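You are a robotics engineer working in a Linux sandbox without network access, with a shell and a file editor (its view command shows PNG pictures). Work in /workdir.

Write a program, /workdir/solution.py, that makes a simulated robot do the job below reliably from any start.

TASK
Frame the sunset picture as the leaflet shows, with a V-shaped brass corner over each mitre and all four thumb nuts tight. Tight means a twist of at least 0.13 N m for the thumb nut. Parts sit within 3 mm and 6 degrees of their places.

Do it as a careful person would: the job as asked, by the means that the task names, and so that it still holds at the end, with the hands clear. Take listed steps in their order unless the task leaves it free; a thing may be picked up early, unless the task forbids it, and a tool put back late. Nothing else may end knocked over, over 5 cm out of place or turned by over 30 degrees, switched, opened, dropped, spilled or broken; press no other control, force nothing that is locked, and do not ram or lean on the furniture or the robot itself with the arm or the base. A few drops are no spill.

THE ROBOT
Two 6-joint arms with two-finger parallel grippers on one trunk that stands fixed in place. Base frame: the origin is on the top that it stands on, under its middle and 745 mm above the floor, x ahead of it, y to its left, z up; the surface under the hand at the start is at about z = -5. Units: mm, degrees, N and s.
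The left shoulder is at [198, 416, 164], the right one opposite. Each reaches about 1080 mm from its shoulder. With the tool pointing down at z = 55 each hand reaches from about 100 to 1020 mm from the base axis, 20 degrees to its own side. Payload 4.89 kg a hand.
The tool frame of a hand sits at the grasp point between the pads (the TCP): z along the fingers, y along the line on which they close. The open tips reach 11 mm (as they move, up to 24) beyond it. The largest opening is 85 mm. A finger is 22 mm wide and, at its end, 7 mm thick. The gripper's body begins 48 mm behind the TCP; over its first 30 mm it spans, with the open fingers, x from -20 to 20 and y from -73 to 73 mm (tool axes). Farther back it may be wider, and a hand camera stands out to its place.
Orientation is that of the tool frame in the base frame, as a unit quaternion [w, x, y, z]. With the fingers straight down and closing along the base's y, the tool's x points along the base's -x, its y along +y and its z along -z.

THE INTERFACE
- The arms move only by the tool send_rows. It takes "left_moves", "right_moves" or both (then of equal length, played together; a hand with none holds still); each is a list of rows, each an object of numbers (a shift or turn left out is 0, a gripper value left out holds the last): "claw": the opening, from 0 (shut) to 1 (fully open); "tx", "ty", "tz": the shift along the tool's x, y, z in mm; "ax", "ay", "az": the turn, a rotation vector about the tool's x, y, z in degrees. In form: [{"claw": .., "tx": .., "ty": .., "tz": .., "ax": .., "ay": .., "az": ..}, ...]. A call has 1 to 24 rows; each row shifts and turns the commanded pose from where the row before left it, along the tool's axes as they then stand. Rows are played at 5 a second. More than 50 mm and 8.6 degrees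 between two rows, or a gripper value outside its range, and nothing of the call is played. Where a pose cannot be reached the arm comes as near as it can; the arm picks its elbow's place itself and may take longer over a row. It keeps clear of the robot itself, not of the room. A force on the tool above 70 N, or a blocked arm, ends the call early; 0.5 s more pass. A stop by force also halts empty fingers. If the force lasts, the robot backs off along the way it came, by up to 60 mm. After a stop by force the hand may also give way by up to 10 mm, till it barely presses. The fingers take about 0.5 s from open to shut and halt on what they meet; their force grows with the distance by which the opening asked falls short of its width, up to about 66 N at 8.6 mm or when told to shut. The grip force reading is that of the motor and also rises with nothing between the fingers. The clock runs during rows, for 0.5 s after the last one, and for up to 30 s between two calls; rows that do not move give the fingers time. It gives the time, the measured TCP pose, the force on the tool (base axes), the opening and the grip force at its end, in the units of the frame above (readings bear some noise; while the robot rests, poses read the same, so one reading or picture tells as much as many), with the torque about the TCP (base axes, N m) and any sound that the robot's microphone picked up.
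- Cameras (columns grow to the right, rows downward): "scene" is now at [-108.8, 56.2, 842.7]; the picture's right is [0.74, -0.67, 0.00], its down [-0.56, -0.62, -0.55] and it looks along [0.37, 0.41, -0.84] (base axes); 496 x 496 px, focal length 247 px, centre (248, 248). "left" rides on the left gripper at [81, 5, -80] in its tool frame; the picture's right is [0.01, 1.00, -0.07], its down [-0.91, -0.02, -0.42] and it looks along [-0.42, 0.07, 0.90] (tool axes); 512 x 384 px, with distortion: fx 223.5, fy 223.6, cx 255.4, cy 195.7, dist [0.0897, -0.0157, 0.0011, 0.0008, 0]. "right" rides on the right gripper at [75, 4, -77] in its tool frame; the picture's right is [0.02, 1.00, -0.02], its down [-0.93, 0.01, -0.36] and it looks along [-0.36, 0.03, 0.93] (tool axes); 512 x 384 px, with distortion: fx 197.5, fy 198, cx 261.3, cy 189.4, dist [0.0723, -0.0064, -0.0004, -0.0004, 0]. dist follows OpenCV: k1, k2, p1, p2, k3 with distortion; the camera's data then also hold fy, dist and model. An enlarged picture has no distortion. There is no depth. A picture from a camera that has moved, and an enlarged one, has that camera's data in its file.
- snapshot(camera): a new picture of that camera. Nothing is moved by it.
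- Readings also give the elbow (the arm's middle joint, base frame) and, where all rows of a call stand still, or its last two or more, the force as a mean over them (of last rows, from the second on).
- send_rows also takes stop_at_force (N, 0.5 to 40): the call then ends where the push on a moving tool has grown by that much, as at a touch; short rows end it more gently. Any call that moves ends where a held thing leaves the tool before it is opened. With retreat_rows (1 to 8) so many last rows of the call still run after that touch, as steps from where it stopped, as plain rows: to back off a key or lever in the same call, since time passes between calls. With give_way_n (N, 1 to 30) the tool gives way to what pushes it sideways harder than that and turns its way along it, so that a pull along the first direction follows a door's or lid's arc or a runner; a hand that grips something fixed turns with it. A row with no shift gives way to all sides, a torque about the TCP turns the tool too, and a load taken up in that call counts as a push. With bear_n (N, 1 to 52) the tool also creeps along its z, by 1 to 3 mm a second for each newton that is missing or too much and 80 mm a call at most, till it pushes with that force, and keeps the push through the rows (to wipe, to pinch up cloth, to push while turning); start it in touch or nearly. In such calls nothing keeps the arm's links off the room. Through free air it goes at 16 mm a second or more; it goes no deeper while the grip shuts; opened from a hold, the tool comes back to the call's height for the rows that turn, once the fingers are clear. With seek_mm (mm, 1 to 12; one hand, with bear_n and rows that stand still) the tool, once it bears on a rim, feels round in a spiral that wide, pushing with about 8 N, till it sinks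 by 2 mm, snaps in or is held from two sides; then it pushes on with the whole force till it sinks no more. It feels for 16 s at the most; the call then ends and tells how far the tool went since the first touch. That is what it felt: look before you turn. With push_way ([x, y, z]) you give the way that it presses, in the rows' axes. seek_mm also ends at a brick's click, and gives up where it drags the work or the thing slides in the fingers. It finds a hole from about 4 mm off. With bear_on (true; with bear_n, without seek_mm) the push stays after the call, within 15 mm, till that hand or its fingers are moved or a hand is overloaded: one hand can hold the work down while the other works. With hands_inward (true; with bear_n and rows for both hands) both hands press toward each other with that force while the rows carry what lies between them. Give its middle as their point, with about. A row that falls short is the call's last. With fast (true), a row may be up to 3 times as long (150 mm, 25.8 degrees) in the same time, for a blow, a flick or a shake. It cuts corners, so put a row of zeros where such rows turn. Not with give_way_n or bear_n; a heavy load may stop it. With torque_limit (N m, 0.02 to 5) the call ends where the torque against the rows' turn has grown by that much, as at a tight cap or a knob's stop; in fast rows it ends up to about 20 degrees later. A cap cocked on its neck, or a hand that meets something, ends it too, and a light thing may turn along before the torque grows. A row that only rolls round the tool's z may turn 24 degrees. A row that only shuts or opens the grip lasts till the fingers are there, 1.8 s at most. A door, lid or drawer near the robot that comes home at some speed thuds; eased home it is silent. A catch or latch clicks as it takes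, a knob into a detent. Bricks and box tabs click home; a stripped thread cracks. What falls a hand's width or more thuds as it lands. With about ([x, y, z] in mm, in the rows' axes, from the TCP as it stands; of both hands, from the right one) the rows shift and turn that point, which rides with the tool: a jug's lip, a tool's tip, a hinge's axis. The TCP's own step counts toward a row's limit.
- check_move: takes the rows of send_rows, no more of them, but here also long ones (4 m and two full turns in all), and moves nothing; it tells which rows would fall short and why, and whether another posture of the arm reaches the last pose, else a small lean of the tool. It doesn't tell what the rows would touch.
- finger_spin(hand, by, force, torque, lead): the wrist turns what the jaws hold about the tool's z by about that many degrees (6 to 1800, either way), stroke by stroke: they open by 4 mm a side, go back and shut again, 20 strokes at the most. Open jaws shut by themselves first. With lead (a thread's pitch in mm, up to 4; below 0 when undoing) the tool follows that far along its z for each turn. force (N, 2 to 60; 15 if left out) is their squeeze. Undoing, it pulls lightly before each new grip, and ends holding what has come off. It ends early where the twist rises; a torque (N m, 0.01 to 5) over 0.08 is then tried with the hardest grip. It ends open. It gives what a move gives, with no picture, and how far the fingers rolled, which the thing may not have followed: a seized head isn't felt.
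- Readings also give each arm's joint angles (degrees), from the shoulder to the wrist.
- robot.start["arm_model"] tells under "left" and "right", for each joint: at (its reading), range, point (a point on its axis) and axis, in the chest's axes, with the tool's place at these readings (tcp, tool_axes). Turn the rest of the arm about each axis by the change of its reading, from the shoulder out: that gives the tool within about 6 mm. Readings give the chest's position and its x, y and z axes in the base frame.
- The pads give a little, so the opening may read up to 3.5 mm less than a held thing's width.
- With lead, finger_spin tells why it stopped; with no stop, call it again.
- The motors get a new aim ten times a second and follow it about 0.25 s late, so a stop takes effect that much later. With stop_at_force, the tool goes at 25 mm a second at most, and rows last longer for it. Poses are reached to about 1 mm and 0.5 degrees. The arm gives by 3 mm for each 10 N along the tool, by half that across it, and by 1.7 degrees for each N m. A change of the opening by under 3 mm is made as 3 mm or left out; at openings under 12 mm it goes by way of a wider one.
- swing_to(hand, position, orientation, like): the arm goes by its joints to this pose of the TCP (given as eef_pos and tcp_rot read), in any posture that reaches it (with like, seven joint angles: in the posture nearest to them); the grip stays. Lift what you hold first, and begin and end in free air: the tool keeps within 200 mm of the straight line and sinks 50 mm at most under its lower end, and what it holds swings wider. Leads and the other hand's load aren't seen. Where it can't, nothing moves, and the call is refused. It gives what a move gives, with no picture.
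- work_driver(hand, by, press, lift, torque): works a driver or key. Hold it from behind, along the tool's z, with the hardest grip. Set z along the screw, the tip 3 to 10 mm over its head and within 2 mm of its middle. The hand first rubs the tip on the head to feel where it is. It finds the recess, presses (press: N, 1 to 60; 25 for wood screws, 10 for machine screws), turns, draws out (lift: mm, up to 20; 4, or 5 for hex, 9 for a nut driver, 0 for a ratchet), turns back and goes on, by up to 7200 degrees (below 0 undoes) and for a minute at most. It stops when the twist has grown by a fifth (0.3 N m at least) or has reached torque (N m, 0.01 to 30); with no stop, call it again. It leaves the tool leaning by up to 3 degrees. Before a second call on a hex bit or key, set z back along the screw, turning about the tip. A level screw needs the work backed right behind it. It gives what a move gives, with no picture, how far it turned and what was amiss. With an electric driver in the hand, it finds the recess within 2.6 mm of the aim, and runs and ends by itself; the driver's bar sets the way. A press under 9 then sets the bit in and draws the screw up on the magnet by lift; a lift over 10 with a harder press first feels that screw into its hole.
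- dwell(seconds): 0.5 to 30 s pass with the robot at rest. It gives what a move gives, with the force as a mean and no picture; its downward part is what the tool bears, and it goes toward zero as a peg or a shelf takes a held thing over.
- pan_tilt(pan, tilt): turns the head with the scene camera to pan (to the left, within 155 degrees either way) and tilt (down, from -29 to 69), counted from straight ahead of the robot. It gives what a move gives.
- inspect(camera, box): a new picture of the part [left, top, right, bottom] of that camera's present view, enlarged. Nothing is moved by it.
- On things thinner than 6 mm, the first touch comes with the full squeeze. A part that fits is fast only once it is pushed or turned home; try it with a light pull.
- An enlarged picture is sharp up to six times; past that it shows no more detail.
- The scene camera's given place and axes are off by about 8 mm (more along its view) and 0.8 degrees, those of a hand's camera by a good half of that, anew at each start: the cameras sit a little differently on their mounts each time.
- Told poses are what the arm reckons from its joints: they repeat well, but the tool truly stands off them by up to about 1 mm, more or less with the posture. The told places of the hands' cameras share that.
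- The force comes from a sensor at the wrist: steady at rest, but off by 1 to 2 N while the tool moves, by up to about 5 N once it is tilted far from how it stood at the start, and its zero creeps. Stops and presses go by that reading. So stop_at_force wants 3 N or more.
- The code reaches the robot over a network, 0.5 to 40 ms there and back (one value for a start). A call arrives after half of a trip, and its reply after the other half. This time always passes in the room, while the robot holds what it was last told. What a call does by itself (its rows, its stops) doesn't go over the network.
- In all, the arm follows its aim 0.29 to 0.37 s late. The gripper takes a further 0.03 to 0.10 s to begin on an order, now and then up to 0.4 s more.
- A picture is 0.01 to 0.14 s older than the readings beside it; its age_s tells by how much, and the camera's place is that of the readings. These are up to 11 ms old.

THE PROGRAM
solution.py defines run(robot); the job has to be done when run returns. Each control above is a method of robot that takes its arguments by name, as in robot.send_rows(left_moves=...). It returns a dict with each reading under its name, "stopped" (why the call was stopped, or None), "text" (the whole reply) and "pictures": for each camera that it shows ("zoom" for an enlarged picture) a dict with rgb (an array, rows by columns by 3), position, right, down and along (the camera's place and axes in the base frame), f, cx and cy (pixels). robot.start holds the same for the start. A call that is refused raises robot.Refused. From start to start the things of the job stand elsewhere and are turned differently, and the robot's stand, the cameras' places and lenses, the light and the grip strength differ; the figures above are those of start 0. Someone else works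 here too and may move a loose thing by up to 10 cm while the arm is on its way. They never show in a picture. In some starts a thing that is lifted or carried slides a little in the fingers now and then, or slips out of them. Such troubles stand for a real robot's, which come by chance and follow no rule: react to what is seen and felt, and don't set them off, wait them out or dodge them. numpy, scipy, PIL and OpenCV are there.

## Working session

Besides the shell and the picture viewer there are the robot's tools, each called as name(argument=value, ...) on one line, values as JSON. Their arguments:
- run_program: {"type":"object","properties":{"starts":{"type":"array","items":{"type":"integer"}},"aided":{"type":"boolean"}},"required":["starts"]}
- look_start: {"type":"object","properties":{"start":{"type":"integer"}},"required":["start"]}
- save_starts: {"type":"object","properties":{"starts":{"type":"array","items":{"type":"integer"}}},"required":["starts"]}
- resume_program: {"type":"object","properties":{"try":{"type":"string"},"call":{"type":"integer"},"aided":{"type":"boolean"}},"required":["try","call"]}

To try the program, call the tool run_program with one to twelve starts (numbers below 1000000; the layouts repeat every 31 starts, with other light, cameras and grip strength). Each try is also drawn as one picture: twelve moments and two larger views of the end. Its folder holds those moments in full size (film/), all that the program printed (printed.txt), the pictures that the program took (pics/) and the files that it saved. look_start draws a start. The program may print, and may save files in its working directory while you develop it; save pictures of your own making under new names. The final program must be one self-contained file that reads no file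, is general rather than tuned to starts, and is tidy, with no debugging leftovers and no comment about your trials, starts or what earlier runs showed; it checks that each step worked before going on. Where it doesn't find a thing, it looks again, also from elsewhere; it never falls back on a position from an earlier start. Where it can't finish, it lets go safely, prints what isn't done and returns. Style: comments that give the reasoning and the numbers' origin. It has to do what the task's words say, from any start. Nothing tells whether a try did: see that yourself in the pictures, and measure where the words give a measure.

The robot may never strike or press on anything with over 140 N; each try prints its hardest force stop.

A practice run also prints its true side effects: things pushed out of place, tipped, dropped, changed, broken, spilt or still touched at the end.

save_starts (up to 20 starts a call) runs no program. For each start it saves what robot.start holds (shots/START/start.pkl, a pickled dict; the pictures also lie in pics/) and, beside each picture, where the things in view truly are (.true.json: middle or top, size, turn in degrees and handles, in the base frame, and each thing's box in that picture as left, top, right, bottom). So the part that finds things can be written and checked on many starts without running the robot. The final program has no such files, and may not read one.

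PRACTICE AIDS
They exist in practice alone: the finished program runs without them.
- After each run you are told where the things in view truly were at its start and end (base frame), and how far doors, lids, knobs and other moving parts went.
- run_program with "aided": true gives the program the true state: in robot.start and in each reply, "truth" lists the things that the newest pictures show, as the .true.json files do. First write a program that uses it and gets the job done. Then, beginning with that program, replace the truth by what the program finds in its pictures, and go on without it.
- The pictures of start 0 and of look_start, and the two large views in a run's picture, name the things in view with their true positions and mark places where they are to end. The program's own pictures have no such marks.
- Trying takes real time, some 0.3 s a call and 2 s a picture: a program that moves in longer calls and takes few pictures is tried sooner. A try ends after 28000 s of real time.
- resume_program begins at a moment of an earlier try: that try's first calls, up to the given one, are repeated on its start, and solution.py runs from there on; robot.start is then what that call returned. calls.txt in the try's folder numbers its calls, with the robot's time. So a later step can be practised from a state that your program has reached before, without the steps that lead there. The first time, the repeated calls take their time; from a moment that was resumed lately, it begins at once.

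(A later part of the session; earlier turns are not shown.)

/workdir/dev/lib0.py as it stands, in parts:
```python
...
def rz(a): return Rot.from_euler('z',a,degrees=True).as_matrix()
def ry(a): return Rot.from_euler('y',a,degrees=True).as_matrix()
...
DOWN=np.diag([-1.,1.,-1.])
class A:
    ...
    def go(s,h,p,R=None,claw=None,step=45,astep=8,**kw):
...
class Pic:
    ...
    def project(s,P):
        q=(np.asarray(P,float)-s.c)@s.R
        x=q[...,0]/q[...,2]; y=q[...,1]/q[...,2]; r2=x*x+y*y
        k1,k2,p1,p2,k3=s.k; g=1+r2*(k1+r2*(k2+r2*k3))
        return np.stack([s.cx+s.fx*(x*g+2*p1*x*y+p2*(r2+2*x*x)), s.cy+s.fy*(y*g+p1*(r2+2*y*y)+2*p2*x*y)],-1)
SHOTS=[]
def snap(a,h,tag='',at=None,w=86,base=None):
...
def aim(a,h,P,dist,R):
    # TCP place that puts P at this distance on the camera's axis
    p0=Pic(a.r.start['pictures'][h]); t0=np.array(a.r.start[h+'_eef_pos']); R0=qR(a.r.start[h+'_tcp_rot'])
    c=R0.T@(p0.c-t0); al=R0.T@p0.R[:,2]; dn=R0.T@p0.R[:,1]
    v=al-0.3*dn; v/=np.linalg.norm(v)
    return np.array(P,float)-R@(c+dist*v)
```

View /workdir/dev/m.png

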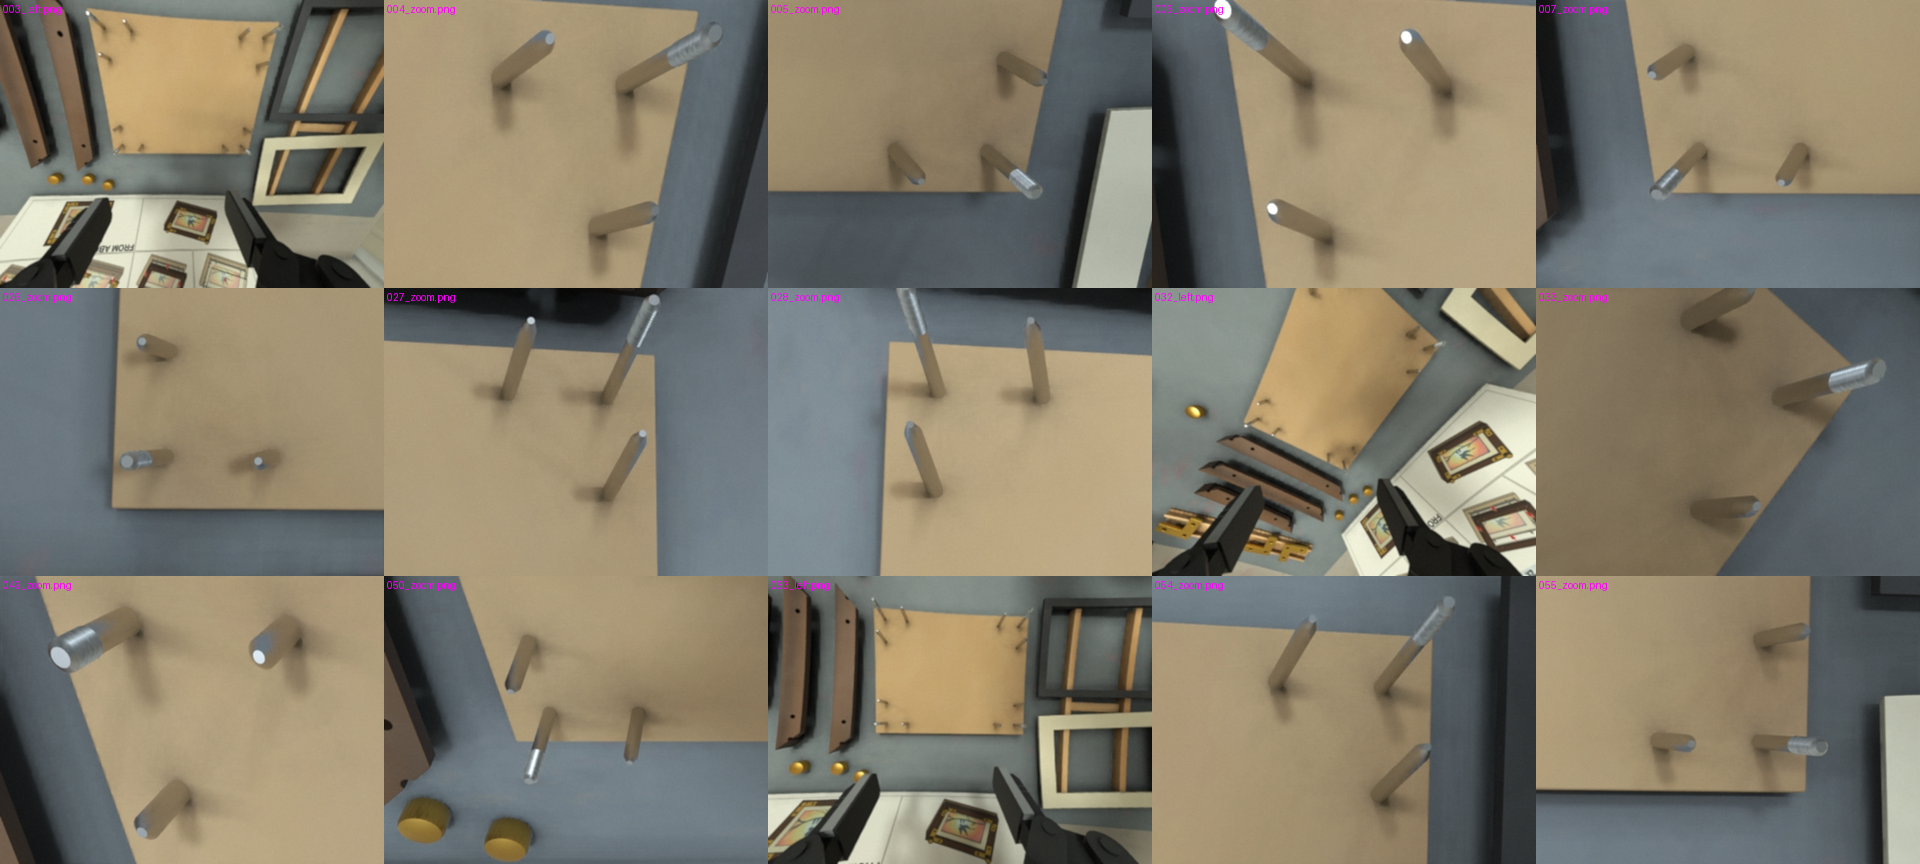

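```bash
cd /workdir; cat > dev/v0.py <<'E'
import sys; sys.path.insert(0,'/workdir/dev')
from lib0 import *
import cv2
from scipy.optimize import least_squares
from scipy.ndimage import gaussian_filter1d
def corr(pic,e):
    import copy
    q=copy.copy(pic); q.c=pic.c+pic.R@e[:3]; q.R=pic.R@Rot.from_rotvec(np.radians(e[3:6])).as_matrix(); return q
def sample(pic,uv):
    if not hasattr(pic,'f32'): pic.f32=pic.rgb.astype(np.float32)
    sh=uv.shape[:-1]; m=uv.reshape(-1,sh[-1],2).astype(np.float32)
    return cv2.remap(pic.f32,m[...,0]-OFF,m[...,1]-OFF,cv2.INTER_LINEAR,borderMode=cv2.BORDER_REPLICATE).reshape(*sh,3)
OFF=0.5
def edges(pic,P,T,N,reach):
    uv=pic.project(P); t=pic.project(P+0.5*T)-uv; t/=np.linalg.norm(t,axis=1,keepdims=True)
    n=np.stack([t[:,1],-t[:,0]],1); o=pic.project(P+0.5*N)-uv; n*=np.sign((n*o).sum(1))[:,None]
    H,W=pic.rgb.shape[:2]; m=reach+4
    ok=(uv[:,0]>m)&(uv[:,0]<W-m)&(uv[:,1]>m)&(uv[:,1]<H-m)&((P-pic.c)@pic.R[:,2]>10)
    s=np.arange(-reach-3,reach+3.01,0.5)
    prof=sum(sample(pic,uv[:,None]+s[None,:,None]*n[:,None]+k*t[:,None]) for k in (-2,-1,0,1,2))/5
    prof=gaussian_filter1d(prof,1.5,axis=1)
    d=np.linalg.norm(prof-prof[:,:3].mean(1,keepdims=True),axis=2)
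    g=np.linalg.norm(np.gradient(prof,axis=1),axis=2)*2
    before=np.maximum.accumulate(d,axis=1); before=np.concatenate([np.zeros((len(P),6)),before[:,:-6]],1)
    sc=g*np.exp(-before/25)
    pk=np.zeros_like(g,bool); pk[:,1:-1]=(g[:,1:-1]>=g[:,:-2])&(g[:,1:-1]>g[:,2:]); sc=sc*pk; sc[:,:5]=0; sc[:,-5:]=0
    i=np.clip(sc.argmax(1),1,len(s)-2); r=np.arange(len(P))
    a,b,c=g[r,i-1],g[r,i],g[r,i+1]; off=0.5*(a-c)/np.minimum(a-2*b+c,-1e-6)
    ok&=(sc[r,i]>3)
    return ok,uv+(s[i]+0.5*np.clip(off,-1,1))[:,None]*n,n
def poly(V,step=4,trim=2):
    P=[];T=[];N=[]
    V=np.array(V,float)
    for a,b in zip(V,np.roll(V,-1,0)):
        L=np.linalg.norm(b-a); t=(b-a)/L; k=np.linspace(trim,L-trim,max(2,int(L/step)))
        P.append(a+k[:,None]*t); T.append(np.tile(t,(len(k),1))); N.append(np.tile([t[1],-t[0],0],(len(k),1)))
    return [np.concatenate(x) for x in (P,T,N)]
def draw(pic,lines,scale=1,pts=()):
    im=cv2.resize(pic.rgb,None,fx=scale,fy=scale,interpolation=cv2.INTER_CUBIC).copy()
    for L in lines:
        uv=(pic.project(np.array(L))*scale-0.5)*16
        cv2.polylines(im,[np.round(uv).astype(np.int32)],False,(255,0,255),1,cv2.LINE_AA,4)
    for p in pts: cv2.circle(im,tuple(np.round((np.array(p)*scale-.5)*16).astype(int)),16,(0,255,0),-1,cv2.LINE_AA,4)
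    return im
E
cat > dev/ba.py <<'E'
from v0 import *
import v0
S=pickle.load(open('/workdir/runs/008_start27/shots.pkl','rb'))
pics=[Pic(s['pic']) for s in S]
view=np.cumsum([not s['zoom'] for s in S])-1
U=poly([[-119,-94,0],[119,-94,0],[119,94,0],[-119,94,0]],2)
def W(x): 
    R=rz(x[9]); return (U[0]*[x[10],x[11],1])@R.T+x[6:9],U[1]@R.T,U[2]@R.T
for off,use in ((0.5,'all'),(0,'all'),(0.5,'zoom'),(0.5,'base'),(0,'base')):
  v0.OFF=off
  x=np.array([0,0,0,0,0,0,340,141,12.8,-92,1.085,1.085])
  for it,rmm in enumerate((10,6,3,2,1.5,1.5)):
    obs=[]
    for p,s,v in zip(pics,S,view):
        if it<2 and s['zoom']: continue
        if it>=2 and ((use=='zoom' and not s['zoom']) or (use=='base' and s['zoom'])): continue
        q=corr(p,x); ok,uv,n=edges(q,*W(x),max(2.5,rmm*p.fx/260)); obs.append((p,ok,uv[ok],n[ok],v))
    def res(x,sep=False):
        P=W(x)[0]; r=[((corr(p,x).project(P[ok])-uv)*n).sum(1)*((P[ok]-p.c)@p.R[:,2])/p.fx for p,ok,uv,n,v in obs]
        return r if sep else np.concatenate(r)
    o=least_squares(res,x,loss='soft_l1',f_scale=0.2); x=o.x
  print(off,use,np.round(x,3),'mad',np.median(abs(o.fun)),len(o.fun))
  if (off,use)==(0.5,'zoom'): np.save('/workdir/dev/x27.npy',x)
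  if off==0.5:
   for v in range(view.max()+1):
    ob=[o for o in obs if o[4]==v]
    def r2(d):
        y=x.copy(); y[6:10]+=d; P=W(y)[0]
        return np.concatenate([((corr(p,x).project(P[ok])-uv)*n).sum(1)*((P[ok]-p.c)@p.R[:,2])/p.fx for p,ok,uv,n,v in ob])
    o=least_squares(r2,np.zeros(4),loss='soft_l1',f_scale=0.2); print('   view',v,np.round(o.x,2),np.round(np.median(abs(o.fun)),3))
E
cd dev; time python3 ba.py
```

```text
0.5 all [-3.12000e-01  2.35100e+00  6.77700e+00 -2.28000e-01 -2.88000e-01
  1.91000e-01  3.39823e+02  1.40372e+02  1.19960e+01 -9.24300e+01
  1.09200e+00  1.09200e+00] mad 0.13525638522814107 4823
   view 0 [-0.12 -0.08 -0.23  0.  ] 0.123
   view 1 [-0.07 -0.14  0.06  0.01] 0.114
   view 2 [ 0.06 -0.04  0.18 -0.02] 0.099
   view 3 [ 0.04  0.14  0.06 -0.01] 0.093
   view 4 [-0.04  0.09 -0.11  0.01] 0.136
   view 5 [ 0.06 -0.36  0.09  0.01] 0.119
   view 6 [ 0.03 -0.02  0.07  0.06] 0.145
   view 7 [-0.04  0.12 -0.18 -0.03] 0.113
0 all [ 1.26000e-01  2.76500e+00  6.73000e+00 -2.43000e-01 -2.88000e-01
  2.20000e-01  3.39820e+02  1.40402e+02  1.20360e+01 -9.24570e+01
  1.09200e+00  1.09200e+00] mad 0.18484618553342558 4816
0.5 zoom [-1.3700e-01  2.8660e+00  4.8890e+00 -2.5000e-01 -3.1400e-01  2.2800e-01
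  3.3984e+02  1.4042e+02  1.1915e+01 -9.2471e+01  1.0990e+00  1.0990e+00] mad 0.0960100908695261 1782
   view 0 [-0.14 -0.1  -0.2   0.03] 0.026
   view 1 [-0.03 -0.16  0.16  0.03] 0.043
   view 2 [ 0.07 -0.15  0.34 -0.03] 0.088
   view 3 [ 0.06  0.12  0.08 -0.03] 0.055
   view 4 [-0.06  0.12  0.07  0.  ] 0.026
   view 5 [ 0.11 -0.41  0.1  -0.02] 0.034
   view 6 [ 0.06 -0.02 -0.06  0.06] 0.074
   view 7 [-0.05  0.09 -0.15 -0.02] 0.083
0.5 base [-3.33000e-01  2.48800e+00  6.81500e+00 -1.91000e-01 -2.90000e-01
  1.87000e-01  3.39815e+02  1.40355e+02  1.21390e+01 -9.24240e+01
  1.09200e+00  1.09200e+00] mad 0.116501491510548 3039
   view 0 [-0.11 -0.08 -0.22 -0.  ] 0.075
   view 1 [-0.07 -0.08  0.04  0.  ] 0.068
   view 2 [ 0.08  0.03  0.15 -0.  ] 0.076
   view 3 [ 0.02  0.12  0.05 -0.02] 0.122
   view 4 [-0.04  0.04 -0.1   0.02] 0.067
   view 5 [ 0.05 -0.39  0.08  0.03] 0.07
   view 6 [ 0.01 -0.02  0.14  0.06] 0.106
   view 7 [-0.03  0.11 -0.18 -0.04] 0.114
0 base [ 2.14000e-01  2.77000e+00  6.54800e+00 -2.71000e-01 -2.88000e-01
  2.32000e-01  3.39825e+02  1.40384e+02  1.21200e+01 -9.24800e+01
  1.09200e+00  1.09200e+00] mad 0.1081918773257058 3035
real	0m4.969s
user	0m8.541s
sys	0m0.116s
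```

```bash
cd /workdir; cat dev/lib0.py > solution.py; cat >> solution.py <<'E'
def run(robot):
    a=A(robot)
    def view(C,yaw,tilt,d,tag,zooms=(),w=96,off=(0,0,0),h='left'):
        R=rz(yaw)@ry(tilt)@DOWN
        a.go(h,aim(a,h,C,d,R)+off,R); a.last=robot.dwell(seconds=0.5)
        b=snap(a,h,tag)
        for z in zooms: snap(a,h,tag+'z',np.array(z,float),w,b)
    C=np.array([340,141,12.])
    view(C,0,0,400,'panel'); view(C,0,10,300,'panel',off=(0,120,0)); view(C,0,10,300,'panel',off=(0,-120,0)); view(C,0,20,220,'panel')
    # rack
    K=np.array([373,572,60.])
    view(K,0,0,330,'rack',[K],256); view(K,90,0,330,'rack',[K],256); view(K,90,-20,300,'rack',[K,K-[0,0,50]],200)
    view(K+[60,0,0],90,20,300,'rack',[K,K-[0,0,50]],200)
    view(K+[60,0,0],60,20,300,'rack',[K,K-[0,0,50]],200)
    a.go('left',[450,300,300],DOWN)
    view([400,402,12],0,15,330,'sheets',[[305,403,13],[495,402,12]],256)
    a.go('left',[450,200,300],DOWN)
    # rails
    C=np.array([339,-29,20.]); d=rz(-6)@[1,0,0]
    view(C,0,0,260,'rail',[C+105*d,C-105*d]); view(C,0,20,260,'rail',[C+105*d,C-105*d]); view(C,-90,0,230,'rail',[C+105*d,C-105*d]); view(C,-90,-25,230,'rail',[C+105*d,C-105*d])
    view(C-110*d,-45,-15,190,'rail',[C-105*d]); view(C-110*d,45,0,190,'rail',[C-105*d]);
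    C=np.array([165,-2,5.]); view(C+[30,0,0],-90,0,190,'nut',[C])
    a.go('left',[400,0,200],DOWN)
    C=np.array([357,-249,14.]); view(C,0,20,190,'corner',[C],128); view(C,-90,0,190,'corner',[C],128); view(C,-45,-20,190,'corner',[C],128)
    C=np.array([307,-150,20.]); d=rz(-10)@[1,0,0]; view(C,0,20,230,'srail',[C+80*d,C-80*d]); view(C,-90,0,230,'srail',[C+80*d,C-80*d]);
    # hold up the long rail
    C=np.array([339,-29,20.])
    R=rz(-6)@DOWN
    a.go('left',[339,-29,100],R,claw=0.5); a.go('left',[339,-29,36],R,step=15)
    a.last=robot.send_rows(left_moves=[{'claw':0}]); print('grip',a.last['left_opening'],a.last['left_grip_force'])
    a.go('left',[339,-29,100],R); snap(a,'left','held')
    a.go('left',[420,0,330],DOWN); a.last=robot.dwell(seconds=1); print('F',a.last['left_force'])
    a.go('right',[450,-330,330],DOWN)
    for yaw,tilt in ((90,-70),(60,-80)):
        view([500,0,300],yaw,tilt,260,'under',[[530,0,310],[420,0,310]],128,h='right')
    pickle.dump(SHOTS,open('shots.pkl','wb'))
E
```

```text
(no output)
```

run_program(starts=[27], aided=true)

```text
start 27: the program ran to its end; ended at 96 s after 115 calls; force stops 0; side effects: fr rail0 is still touched; picture: runs/009_start27/film.png
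truly, at the start (base frame, mm): frame back panel middle [340.0, 141.0, 24.0], turned -92.0 degrees; sunset picture middle [375.0, 596.0, 86.0], turned -5.0 degrees; black spacer middle [305.0, 403.0, 13.0], turned -93.0 degrees; cream window mount middle [495.0, 402.0, 12.0], turned -90.0 degrees; clear pane middle [371.0, 548.0, 86.0], turned -5.0 degrees; long frame rail middle [339.0, -29.0, 10.0], turned -6.0 degrees; short frame rail middle [307.0, -150.0, 10.0], turned -10.0 degrees; long frame rail middle [329.0, -95.0, 10.0], turned -7.0 degrees; short frame rail middle [47.0, -178.0, 10.0], turned 61.0 degrees; brass corner middle [198.0, -243.0, 12.0], turned 79.0 degrees; brass corner middle [275.0, -250.0, 12.0], turned 96.0 degrees; brass corner middle [357.0, -249.0, 12.0], turned 92.0 degrees; brass corner middle [439.0, -255.0, 12.0], turned -83.0 degrees; thumb nut middle [165.0, -2.0, 5.0], turned 77.0 degrees; thumb nut middle [509.0, -19.0, 5.0], turned -178.0 degrees; thumb nut middle [493.0, -53.0, 5.0], turned 61.0 degrees
truly, at the end (base frame, mm): frame back panel middle [340.0, 141.0, 24.0], turned -92.0 degrees; sunset picture middle [375.0, 596.0, 86.0], turned -5.0 degrees; black spacer middle [305.0, 403.0, 13.0], turned -93.0 degrees; cream window mount middle [495.0, 402.0, 12.0], turned -90.0 degrees; clear pane middle [371.0, 548.0, 86.0], turned -5.0 degrees; long frame rail middle [419.0, 1.0, 303.0], turned 0.0 degrees; short frame rail middle [307.0, -150.0, 10.0], turned -10.0 degrees; long frame rail middle [329.0, -95.0, 10.0], turned -7.0 degrees; short frame rail middle [47.0, -178.0, 10.0], turned 61.0 degrees; brass corner middle [198.0, -243.0, 12.0], turned 79.0 degrees; brass corner middle [275.0, -250.0, 12.0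], turned 96.0 degrees; brass corner middle [357.0, -249.0, 12.0], turned 92.0 degrees; brass corner middle [439.0, -255.0, 12.0], turned -83.0 degrees; thumb nut middle [165.0, -2.0, 5.0], turned 77.0 degrees; thumb nut middle [509.0, -19.0, 5.0], turned -178.0 degrees; framing leaflet middle [641.0, 42.0, 133.0], turned -95.0 degrees
, 13.7, 0.0, 96.6, 110.1, 89.8, 40.5] [0.7, -0.7, -0.6]
left go [460.9 -52.1 164.1] at [461.5 -51.9 164.2] ang err 0.26 [32.8, 27.1, 0.0, 81.0, 91.2, 79.2, 31.3] [-0.2, -0.2, -0.6]
left go [317.8 -96.5 167.2] at [316.9 -95.9 167.3] ang err 0.30 [50.2, 14.4, 0.0, 100.8, 115.3, 90.3, -40.0] [0.9, -0.1, -0.1]
left go [317.8 -28.  181.9] at [318.2 -28.5 182.1] ang err 0.17 [35.1, -2.0, 0.0, 125.1, 138.2, 69.7, -52.2] [0.4, -0.6, -1.0]
left go [244.9 -59.2 142. ] at [245.3 -57.8 141.5] ang err 0.30 [55.0, 3.8, 0.0, 123.7, 142.5, 92.8, 9.6] [0.2, -0.1, 0.2]
left go [292.6  19.1 127.4] at [292.3  19.1 127. ] ang err 0.40 [43.0, 2.6, 0.0, 121.4, 123.7, 89.7, 88.2] [0.9, -0.9, 0.4]
left go [176.4 -72.5 112.4] at [176.  -73.4 112.4] ang err 0.23 [61.4, 9.6, 0.0, 116.1, 125.5, 89.9, -28.6] [0.2, -0.8, 0.1]
left go [400   0 200] at [4.000e+02 1.000e-01 2.004e+02] ang err 0.28 [36.6, 7.8, 0.0, 103.6, 111.6, 90.0, 36.6] [-0.2, -0.5, 0.4]
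left go [ 460.  -267.6   90.8] at [ 460.1 -266.8   90.5] ang err 0.18 [45.8, 54.5, 0.0, 45.6, 85.8, 76.0, 44.1] [-0.1, 0.0, -0.1]
left go [ 338.4 -319.5  121.4] at [ 447.2 -272.9   93.8] ang err 82.18 [47.2, 54.0, 0.0, 45.9, 86.2, 77.6, 36.3] [0.0, -0.9, -0.7]
left go [ 364.7 -283.   139. ] at [ 364.4 -282.8  138.8] ang err 0.45 [58.0, 33.9, 0.0, 83.9, 136.9, 94.6, 12.2] [0.1, -0.2, 0.7]
left go [ 420.8 -171.2  135.2] at [ 420.9 -171.1  135.9] ang err 0.23 [42.6, 36.9, 0.0, 70.3, 92.2, 76.4, 40.8] [-0.8, -0.8, -0.6]
left go [ 285.8 -217.5  167.2] at [ 286.5 -217.3  166.3] ang err 0.16 [59.0, 27.2, 0.0, 82.8, 110.1, 90.1, -31.0] [0.5, -0.4, 0.8]
left go [339 -29 100] at [338.7 -29.1 100.6] ang err 0.36 [43.4, 13.2, 0.0, 113.7, 127.0, 89.7, 37.4] [0.2, -0.8, 0.6]
left go [339 -29  36] at [339.5 -28.6  36.5] ang err 0.33 [43.5, 19.7, 0.0, 117.1, 136.9, 90.3, 37.5] [1.2, -0.6, 0.0]
grip 28.1 76.7
left go [339 -29 100] at [339.  -28.9  99.8] ang err 0.42 [43.5, 13.5, 0.0, 113.4, 126.5, 90.1, 37.4] [0.4, -0.6, -1.0]
left go [420   0 330] at [419.7   0.7 330. ] ang err 0.11 [35.3, 5.9, 0.0, 86.3, 92.3, 89.9, 35.3] [0.7, -0.4, -1.0]
F [0.7, -0.3, -1.1]
right go [ 450 -330  330] at [ 449.7 -330.1  329.7] ang err 0.16 [-6.7, -15.8, 0.0, 106.0, 90.3, 89.9, -6.7] [-0.1, 0.0, 0.1]
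right go [ 513.  -150.8  394. ] at [ 513.5 -151.2  394. ] ang err 0.08 [-11.9, -5.3, 0.0, 104.3, 69.6, 23.1, -121.6] [-1.1, -1.2, -2.4]
right go [ 428.8 -149.3  366.4] at [ 428.9 -148.9  366.5] ang err 0.29 [-16.6, -22.1, 0.0, 147.6, 177.9, 16.9, -36.3] [-2.8, -0.6, -2.3]
```

```bash
cd /workdir/dev; cat > show.py <<'E'
import sys,pickle,re
from PIL import Image,ImageDraw
S=pickle.load(open(sys.argv[1],'rb')); pat=sys.argv[2]; c=int(sys.argv[3]); sc=float(sys.argv[4]) if len(sys.argv)>4 else 1
L=[(i,s) for i,s in enumerate(S) if re.fullmatch(pat,s['tag']) or re.fullmatch(pat,str(i))]
w,h=int(512*sc),int(384*sc); M=Image.new('RGB',(w*c,h*((len(L)+c-1)//c)))
for k,(i,s) in enumerate(L):
    M.paste(Image.fromarray(s['pic']['rgb']).resize((w,h),Image.LANCZOS),((k%c)*w,(k//c)*h)); ImageDraw.Draw(M).text(((k%c)*w+3,(k//c)*h+3),f"{i} {s['tag']}",fill=(255,0,255))
M.save(sys.argv[5] if len(sys.argv)>5 else '/workdir/dev/m.png')
E
python3 show.py ../runs/009_start27/shots.pkl 'rackz|underz|held|nutz' 4 0.9; python3 show.py ../runs/009_start27/shots.pkl 'railz|cornerz' 4 0.75 m2.png
```

```text
(no output)
```

View /workdir/dev/m.png

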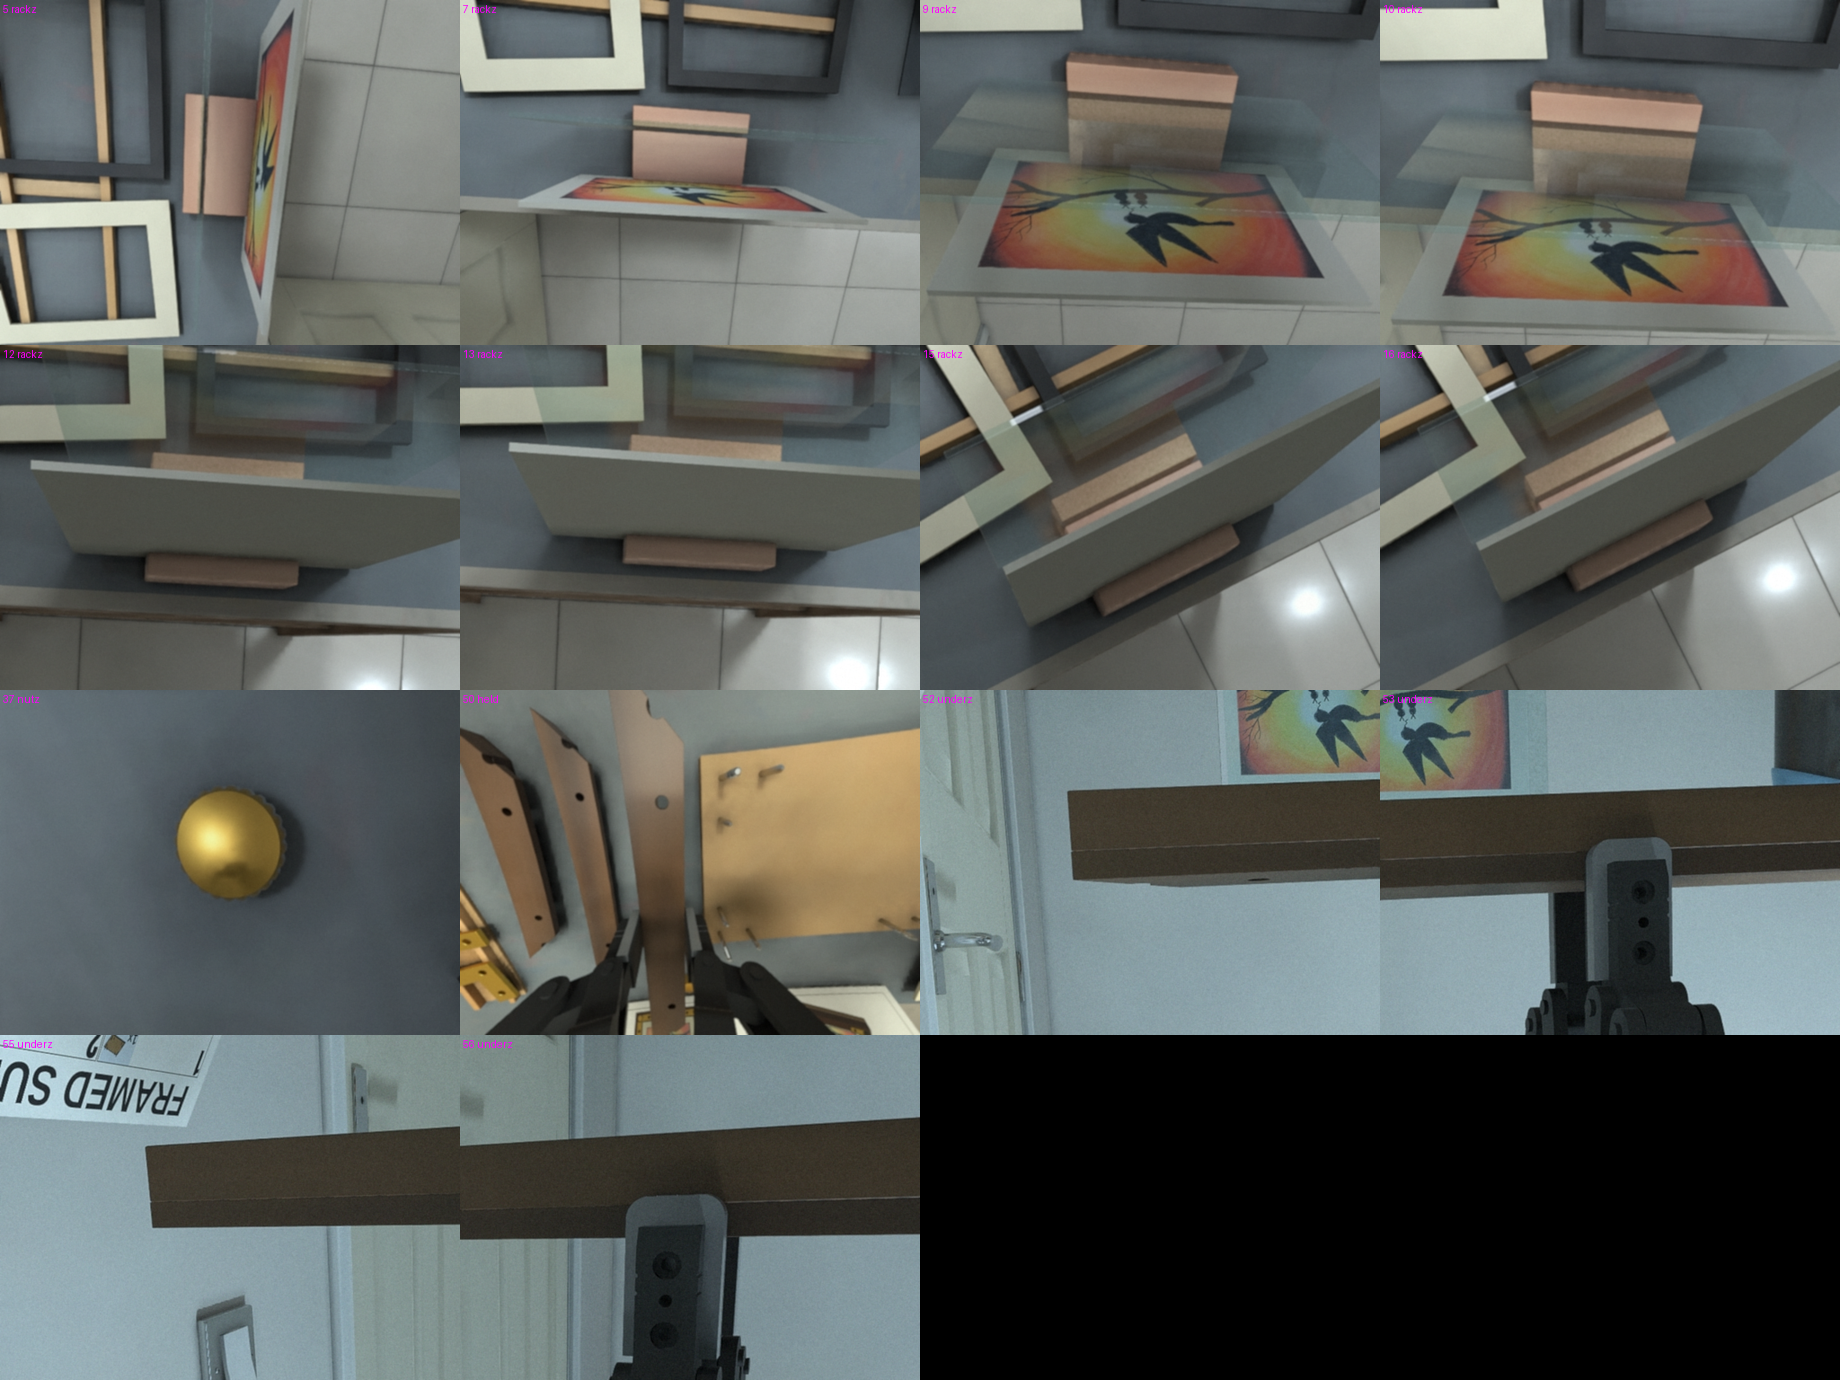

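View /workdir/dev/m2.png

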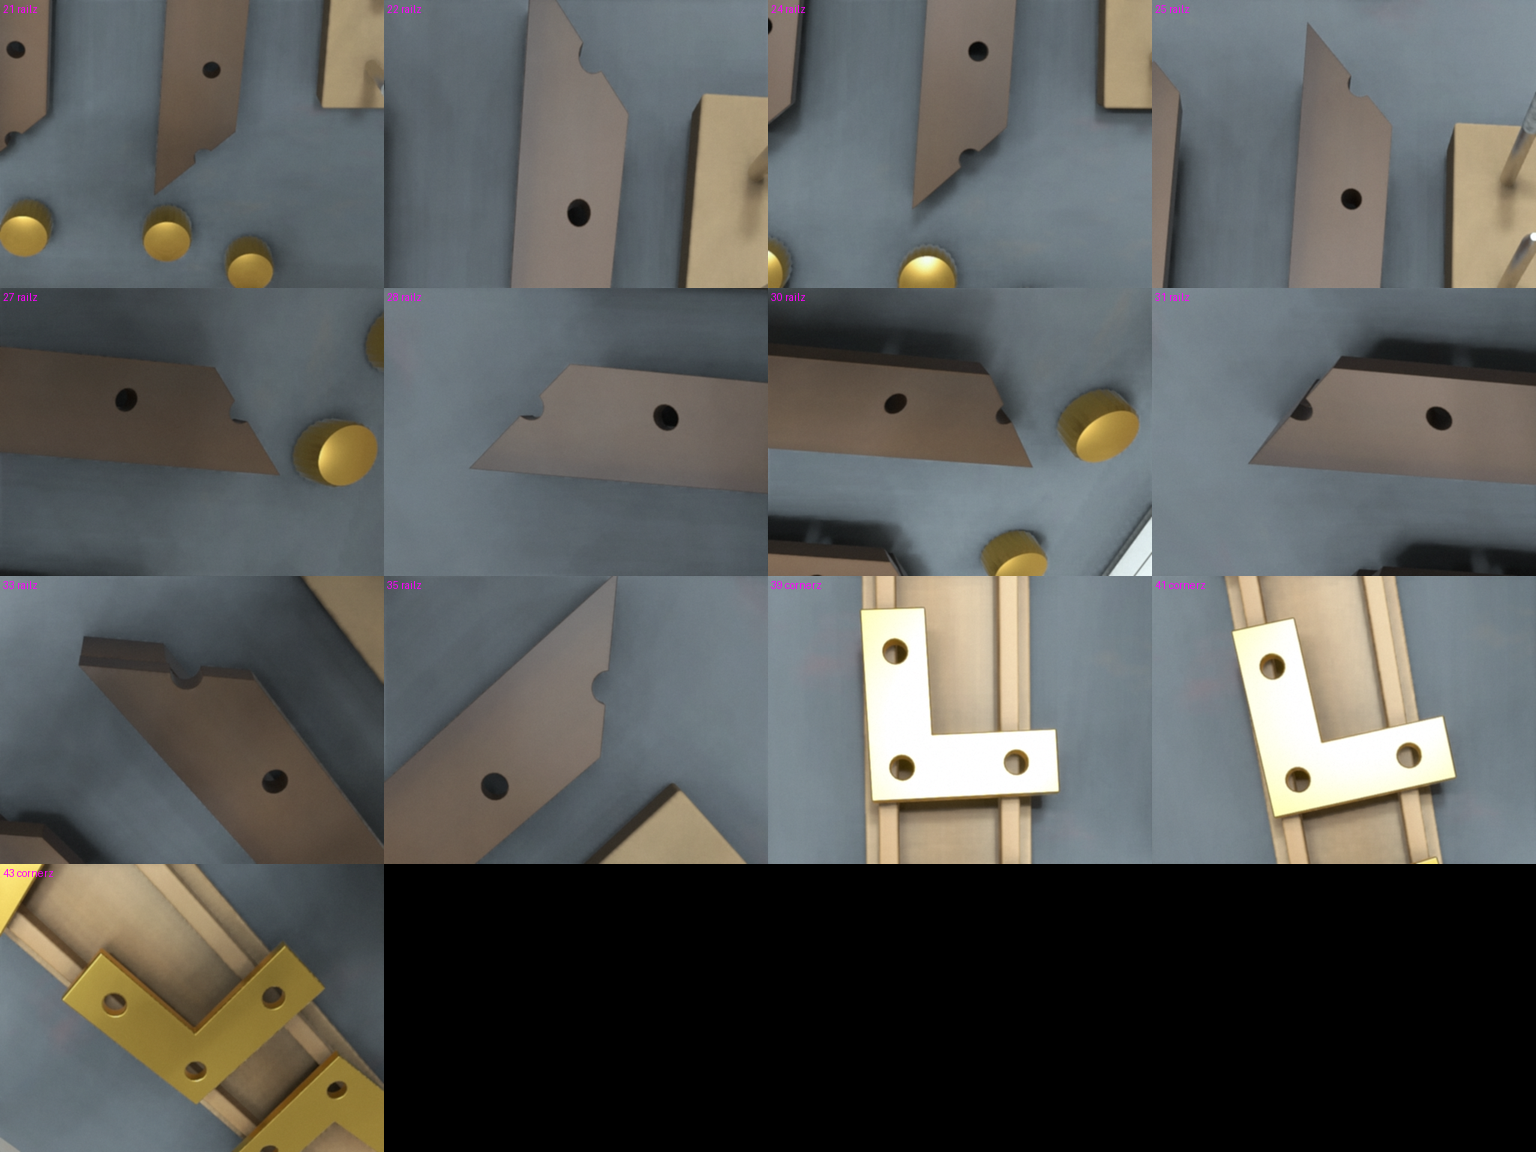

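```bash
cd /workdir/dev; cat > ba2.py <<'E'
from v0 import *
S=pickle.load(open('/workdir/runs/008_start27/shots.pkl','rb'))+[s for s in pickle.load(open('/workdir/runs/009_start27/shots.pkl','rb')) if s['tag']=='panel']
pics=[Pic(s['pic']) for s in S]
view=np.cumsum([not s['zoom'] for s in S])-1
U=poly([[-119,-94,0],[119,-94,0],[119,94,0],[-119,94,0]],2)
def W(x): 
    R=rz(x[9]); return (U[0]*[x[10],x[11],1])@R.T+x[6:9],U[1]@R.T,U[2]@R.T
import copy
for use,ff in (('all',0),('base',0),('all',1)):
  x=np.array([0,0,0,0,0,0,340,141,12.8,-92,1.085,1.085,1.0])
  def cc(p,x):
      q=corr(p,x)
      if ff: q.fx*=x[12]; q.fy*=x[12]; 
      return q
  for it,rmm in enumerate((10,6,3,2,1.5,1.5)):
    obs=[]
    for p,s,v in zip(pics,S,view):
        if s['zoom'] and (it<2 or use=='base' or ff): continue
        q=cc(p,x); ok,uv,n=edges(q,*W(x),max(2.5,rmm*p.fx/260)); obs.append((p,ok,uv[ok],n[ok],v))
    def res(x,sep=False):
        P=W(x)[0]; r=[((cc(p,x).project(P[ok])-uv)*n).sum(1)*((P[ok]-p.c)@p.R[:,2])/p.fx for p,ok,uv,n,v in obs]
        return r if sep else np.concatenate(r)
    o=least_squares(res,x,loss='soft_l1',f_scale=0.1); x=o.x
  np.set_printoptions(suppress=True)
  print(use,np.round(x,4),'mad',np.median(abs(o.fun)),len(o.fun))
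  if use=='all' and not ff:
   np.save('/workdir/dev/x27.npy',x)
   for v in range(view.max()+1):
    ob=[o for o in obs if o[4]==v]
    def r2(d):
        y=x.copy(); y[6:10]+=d; P=W(y)[0]
        return np.concatenate([((corr(p,x).project(P[ok])-uv)*n).sum(1)*((P[ok]-p.c)@p.R[:,2])/p.fx for p,ok,uv,n,v in ob])
    o=least_squares(r2,np.zeros(4),loss='soft_l1',f_scale=0.2); print('   view',v,np.round(o.x,2),np.round(np.median(abs(o.fun)),3))
E
python3 ba2.py
```

```text
all [ -0.3121   1.2868   8.7152  -0.3175  -0.2978   0.2147 339.8123 140.4348
  11.9963 -92.4686   1.083    1.0826   1.    ] mad 0.14857554208762752 6525
   view 0 [-0.08 -0.15 -0.26  0.01] 0.11
   view 1 [-0.06 -0.14 -0.04  0.01] 0.087
   view 2 [ 0.07 -0.05  0.08 -0.01] 0.102
   view 3 [ 0.1   0.18  0.06 -0.01] 0.083
   view 4 [-0.04 -0.01 -0.22  0.01] 0.122
   view 5 [ 0.04 -0.58  0.12  0.01] 0.114
   view 6 [ 0.03 -0.09  0.15  0.07] 0.151
   view 7 [-0.01  0.04 -0.19 -0.02] 0.1
   view 8 [-0.04  0.16  0.51 -0.03] 0.112
   view 9 [-0.13 -0.04 -0.02  0.  ] 0.098
   view 10 [-0.12  0.14 -0.07 -0.01] 0.108
   view 11 [ 0.01  0.17 -0.04 -0.01] 0.068
base [ -0.3332   1.2275   8.6478  -0.3256  -0.2972   0.2109 339.7947 140.4316
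  12.0811 -92.4666   1.0832   1.0828   1.    ] mad 0.12424085647711908 4739
all [ -0.3433   1.2778   8.4845  -0.3144  -0.2956   0.2103 339.7969 140.4308
  12.0441 -92.4649   1.0831   1.0828   1.0011] mad 0.12276920843111844 4740
```

```bash
cd /workdir/dev; cat > geo.py <<'E'
from v0 import *
np.set_printoptions(suppress=True,precision=2,linewidth=150)
S=pickle.load(open('/workdir/runs/008_start27/shots.pkl','rb'))+pickle.load(open('/workdir/runs/009_start27/shots.pkl','rb'))
X=np.load('x27.npy'); s=1.083
def pics(*tags): return [corr(Pic(q['pic']),X) for q in S if q['tag'] in tags]
def circ(c,r,n=24,sign=1):
    a=np.arange(n)*2*np.pi/n; e=np.stack([np.cos(a),np.sin(a),0*a],1)
    return [np.array(c,float)+r*e,np.stack([-e[:,1],e[:,0],0*a],1),sign*e]
def cat(*m): return [np.concatenate(x) for x in zip(*m)]
def seg(a,b,n,trim=1.5):
    a=np.array(a,float);b=np.array(b,float);t=(b-a)/np.linalg.norm(b-a);k=np.linspace(0,1,n)[:,None]
    return [a+trim*t+k*(b-a-2*trim*t),np.tile(t,(n,1)),np.tile([t[1],-t[0],0],(n,1))]
def pol(V,n,trim=1.5): return cat(*[seg(a,b,n,trim) for a,b in zip(V,V[1:]+V[:1])])
def fit(name,model,x,ps,reach=(4,3,2,1.2,1.2,1)):
    x=np.array(x,float); x0=x.copy()
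    def W(x):
        P,T,N=model(*x[4:]); R=rz(x[3]); return s*P@R.T+x[:3],T@R.T,N@R.T
    for r in reach:
        obs=[]
        for p in ps:
            d=np.linalg.norm(x[:3]-p.c); ok,uv,n=edges(p,*W(x),max(2,r*p.fx/d)); obs.append((p,ok,uv[ok],n[ok]))
        def res(x):
            P=W(x)[0]; return np.concatenate([((p.project(P[ok])-uv)*n).sum(1)*((P[ok]-p.c)@p.R[:,2])/p.fx for p,ok,uv,n in obs]+[0.01*(x-x0)])
        o=least_squares(res,x,loss='cauchy',f_scale=0.25*r); x=o.x
    print(name,x,'mad %.2f'%np.median(abs(o.fun)),len(o.fun)); return x
if __name__=='__main__':
  def rail(L,w,Li,hx,hy,r): return cat(seg([-L,0,0],[L,0,0],100),seg([Li,w,0],[-Li,w,0],100),seg([L,0,0],[(L*.6+Li*.4),w*.4,0],12),seg([-(L*.6+Li*.4),w*.4,0],[-L,0,0],12),seg([(L*.2+Li*.8),w*.8,0],[Li,w,0],6),seg([-Li,w,0],[-(L*.2+Li*.8),w*.8,0],6),circ([hx,hy,0],r,sign=-1),circ([-hx,hy,0],r,sign=-1))
  for hx in (70,73,76):
    fit('rail',rail,[337.5,-43,22,-6,119,26,93,hx,15.5,3.2],pics('rail','railz'))
  fit('srail',rail,[304.5,-164,22,-10,94,26,68,48,15.5,3.2],pics('srail','srailz'))
  def corner(L,w,h,d,r,r0): return cat(pol([[0,0,0],[L,0,0],[L,w,0],[w,w,0],[w,L,0],[0,L,0]],20),circ([h,h,0],r0,sign=-1),circ([h+d,h,0],r,sign=-1),circ([h,h+d,0],r,sign=-1))
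  fit('corner',corner,[386.5,-276.7,14,92,52,17,8.5,32,3.3,3.3],pics('corner','cornerz'))
  def frame(a,b,w,w2): return cat(pol([[-a,-b,0],[a,-b,0],[a,b,0],[-a,b,0]],50),pol([[-a+w,-b+w2,0],[-a+w,b-w2,0],[a-w,b-w2,0],[a-w,-b+w2,0]],50))
  fit('spacer',frame,[305,403,15.5,-93,100,75,13,13],pics('sheets','sheetsz','panel'))
  fit('mount',frame,[495,402,13.5,-90,100,75,23,23],pics('sheets','sheetsz','panel'))
  fit('nut',lambda r:circ([0,0,0],r,40),[165,-2,12,0,9],pics('nut','nutz','panel'))
  # pins: search the height and place at which the tips' discs agree
  from scipy.ndimage import gaussian_filter
  for nm,x0 in (('pinL',[73,78.5]),('pinS',[103.5,48]),('stud',[103.5,78.5])):
    for z in ((27,29,31) if nm!='stud' else (34,36,38)):
      def tips(a,b,r): return cat(*[circ([sx*a,sy*b,0],r,12) for sx in (-1,1) for sy in (-1,1)])
      fit(nm,tips,[X[6],X[7],X[8]+z*s,X[9],*x0,1.2 if nm!='stud' else 1.8],pics('pz'),reach=(1.5,1.2,1,.8,.6,.5))
E
python3 geo.py
```

```text
rail [337.07 -43.89  21.9   -5.88 118.53  25.9   92.24  70.89  15.98   2.55] mad 0.18 2624
rail [337.07 -43.89  21.9   -5.88 118.53  25.9   92.24  70.89  15.98   2.55] mad 0.18 2624
rail [337.07 -43.89  21.9   -5.88 118.53  25.9   92.24  70.89  15.98   2.55] mad 0.18 2624
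srail [ 304.63 -164.37   22.19  -10.17   93.31   25.8    67.48   45.94   16.03    2.56] mad 0.11 1001
corner [ 386.38 -277.23   14.67   91.72   52.3    17.5     8.71   31.94    3.22    3.16] mad 0.17 1162
spacer [304.64 402.67  14.59 -92.9  100.    75.05  11.88  11.81] mad 0.23 3385
mount [495.53 401.9   12.09 -89.48 100.68  75.65  24.4   24.06] mad 0.26 4252
nut [166.87  -0.71   8.93   6.96  20.64] mad 0.47 48
pinL [339.75 140.47  40.42 -92.42  72.28  78.27  -0.02] mad 0.16 297
pinL [339.91 140.45  40.81 -92.38  71.91  78.8   -0.01] mad 0.15 291
pinL [339.79 140.98  46.51 -92.45  71.9   78.27   0.88] mad 0.11 72
pinS [339.97 140.25  40.63 -92.51 103.67  47.19  -0.04] mad 0.20 259
pinS [339.85 140.3   40.68 -92.46 105.12  47.62   1.45] mad 0.18 112
pinS [340.03 140.1   45.16 -92.62 103.12  47.67   1.54] mad 0.17 76
stud [339.85 140.43  50.21 -92.46 103.05  78.01   1.5 ] mad 0.12 309
stud [339.85 140.43  50.21 -92.46 103.05  78.01   1.5 ] mad 0.12 309
stud [339.83 140.49  50.01 -92.24 104.5   78.75  -0.01] mad 0.20 275
```

```bash
cd /workdir/dev; cat > geo2.py <<'E'
from geo import *
from PIL import Image
# rectify onto the vertical plane through a pin, facing the camera
def side(p,P0,z0,z1,half=6,ppm=16):
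    d=P0-p.c; d[2]=0; d/=np.linalg.norm(d); u=np.array([-d[1],d[0],0])
    a=np.arange(-half,half,1/ppm)+.5/ppm; z=np.arange(z1,z0,-1/ppm)
    G=P0+s*(a[None,:,None]*u+z[:,None,None]*np.array([0,0,1.]))
    im=np.clip(sample(p,p.project(G))*1.3,0,255).astype(np.uint8).copy()
    for k in range(-half,half+1):
        for zz in range(int(z0),int(z1),2):
            cv2.circle(im,(int((k+half)*ppm),int((z1-zz)*ppm)),1,(255,0,0) if zz%10==0 or k==0 else (0,255,0),-1)
    return im
R=rz(X[9]); out=[]
for x,y in ((103,78),(71,78),(103,46)):
    c=[]
    for sx in (-1,1):
        for sy in (-1,1):
            P0=X[6:9]+s*R@[sx*x,sy*y,0]
            for p in pics('pz'):
                uv=p.project([P0,P0+[0,0,40]])
                if (uv>10).all() and (uv[:,0]<502).all() and (uv[:,1]<374).all():
                    d=P0-p.c; c.append((np.hypot(*d[:2])/abs(d[2]),p,P0))
    c.sort(key=lambda t:-t[0])
    for k in c[:3]: out.append(side(k[1],k[2],-4,40)); print(np.degrees(np.arctan(k[0])))
Image.fromarray(np.hstack(out)).save('m.png')
E
python3 geo2.py
```

```text
47.03151794300248
45.0966069186945
44.548462789273245
45.00678466282725
43.07158121870567
41.21110056828863
43.53680009031531
43.47854017420984
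42.22696831187603
```

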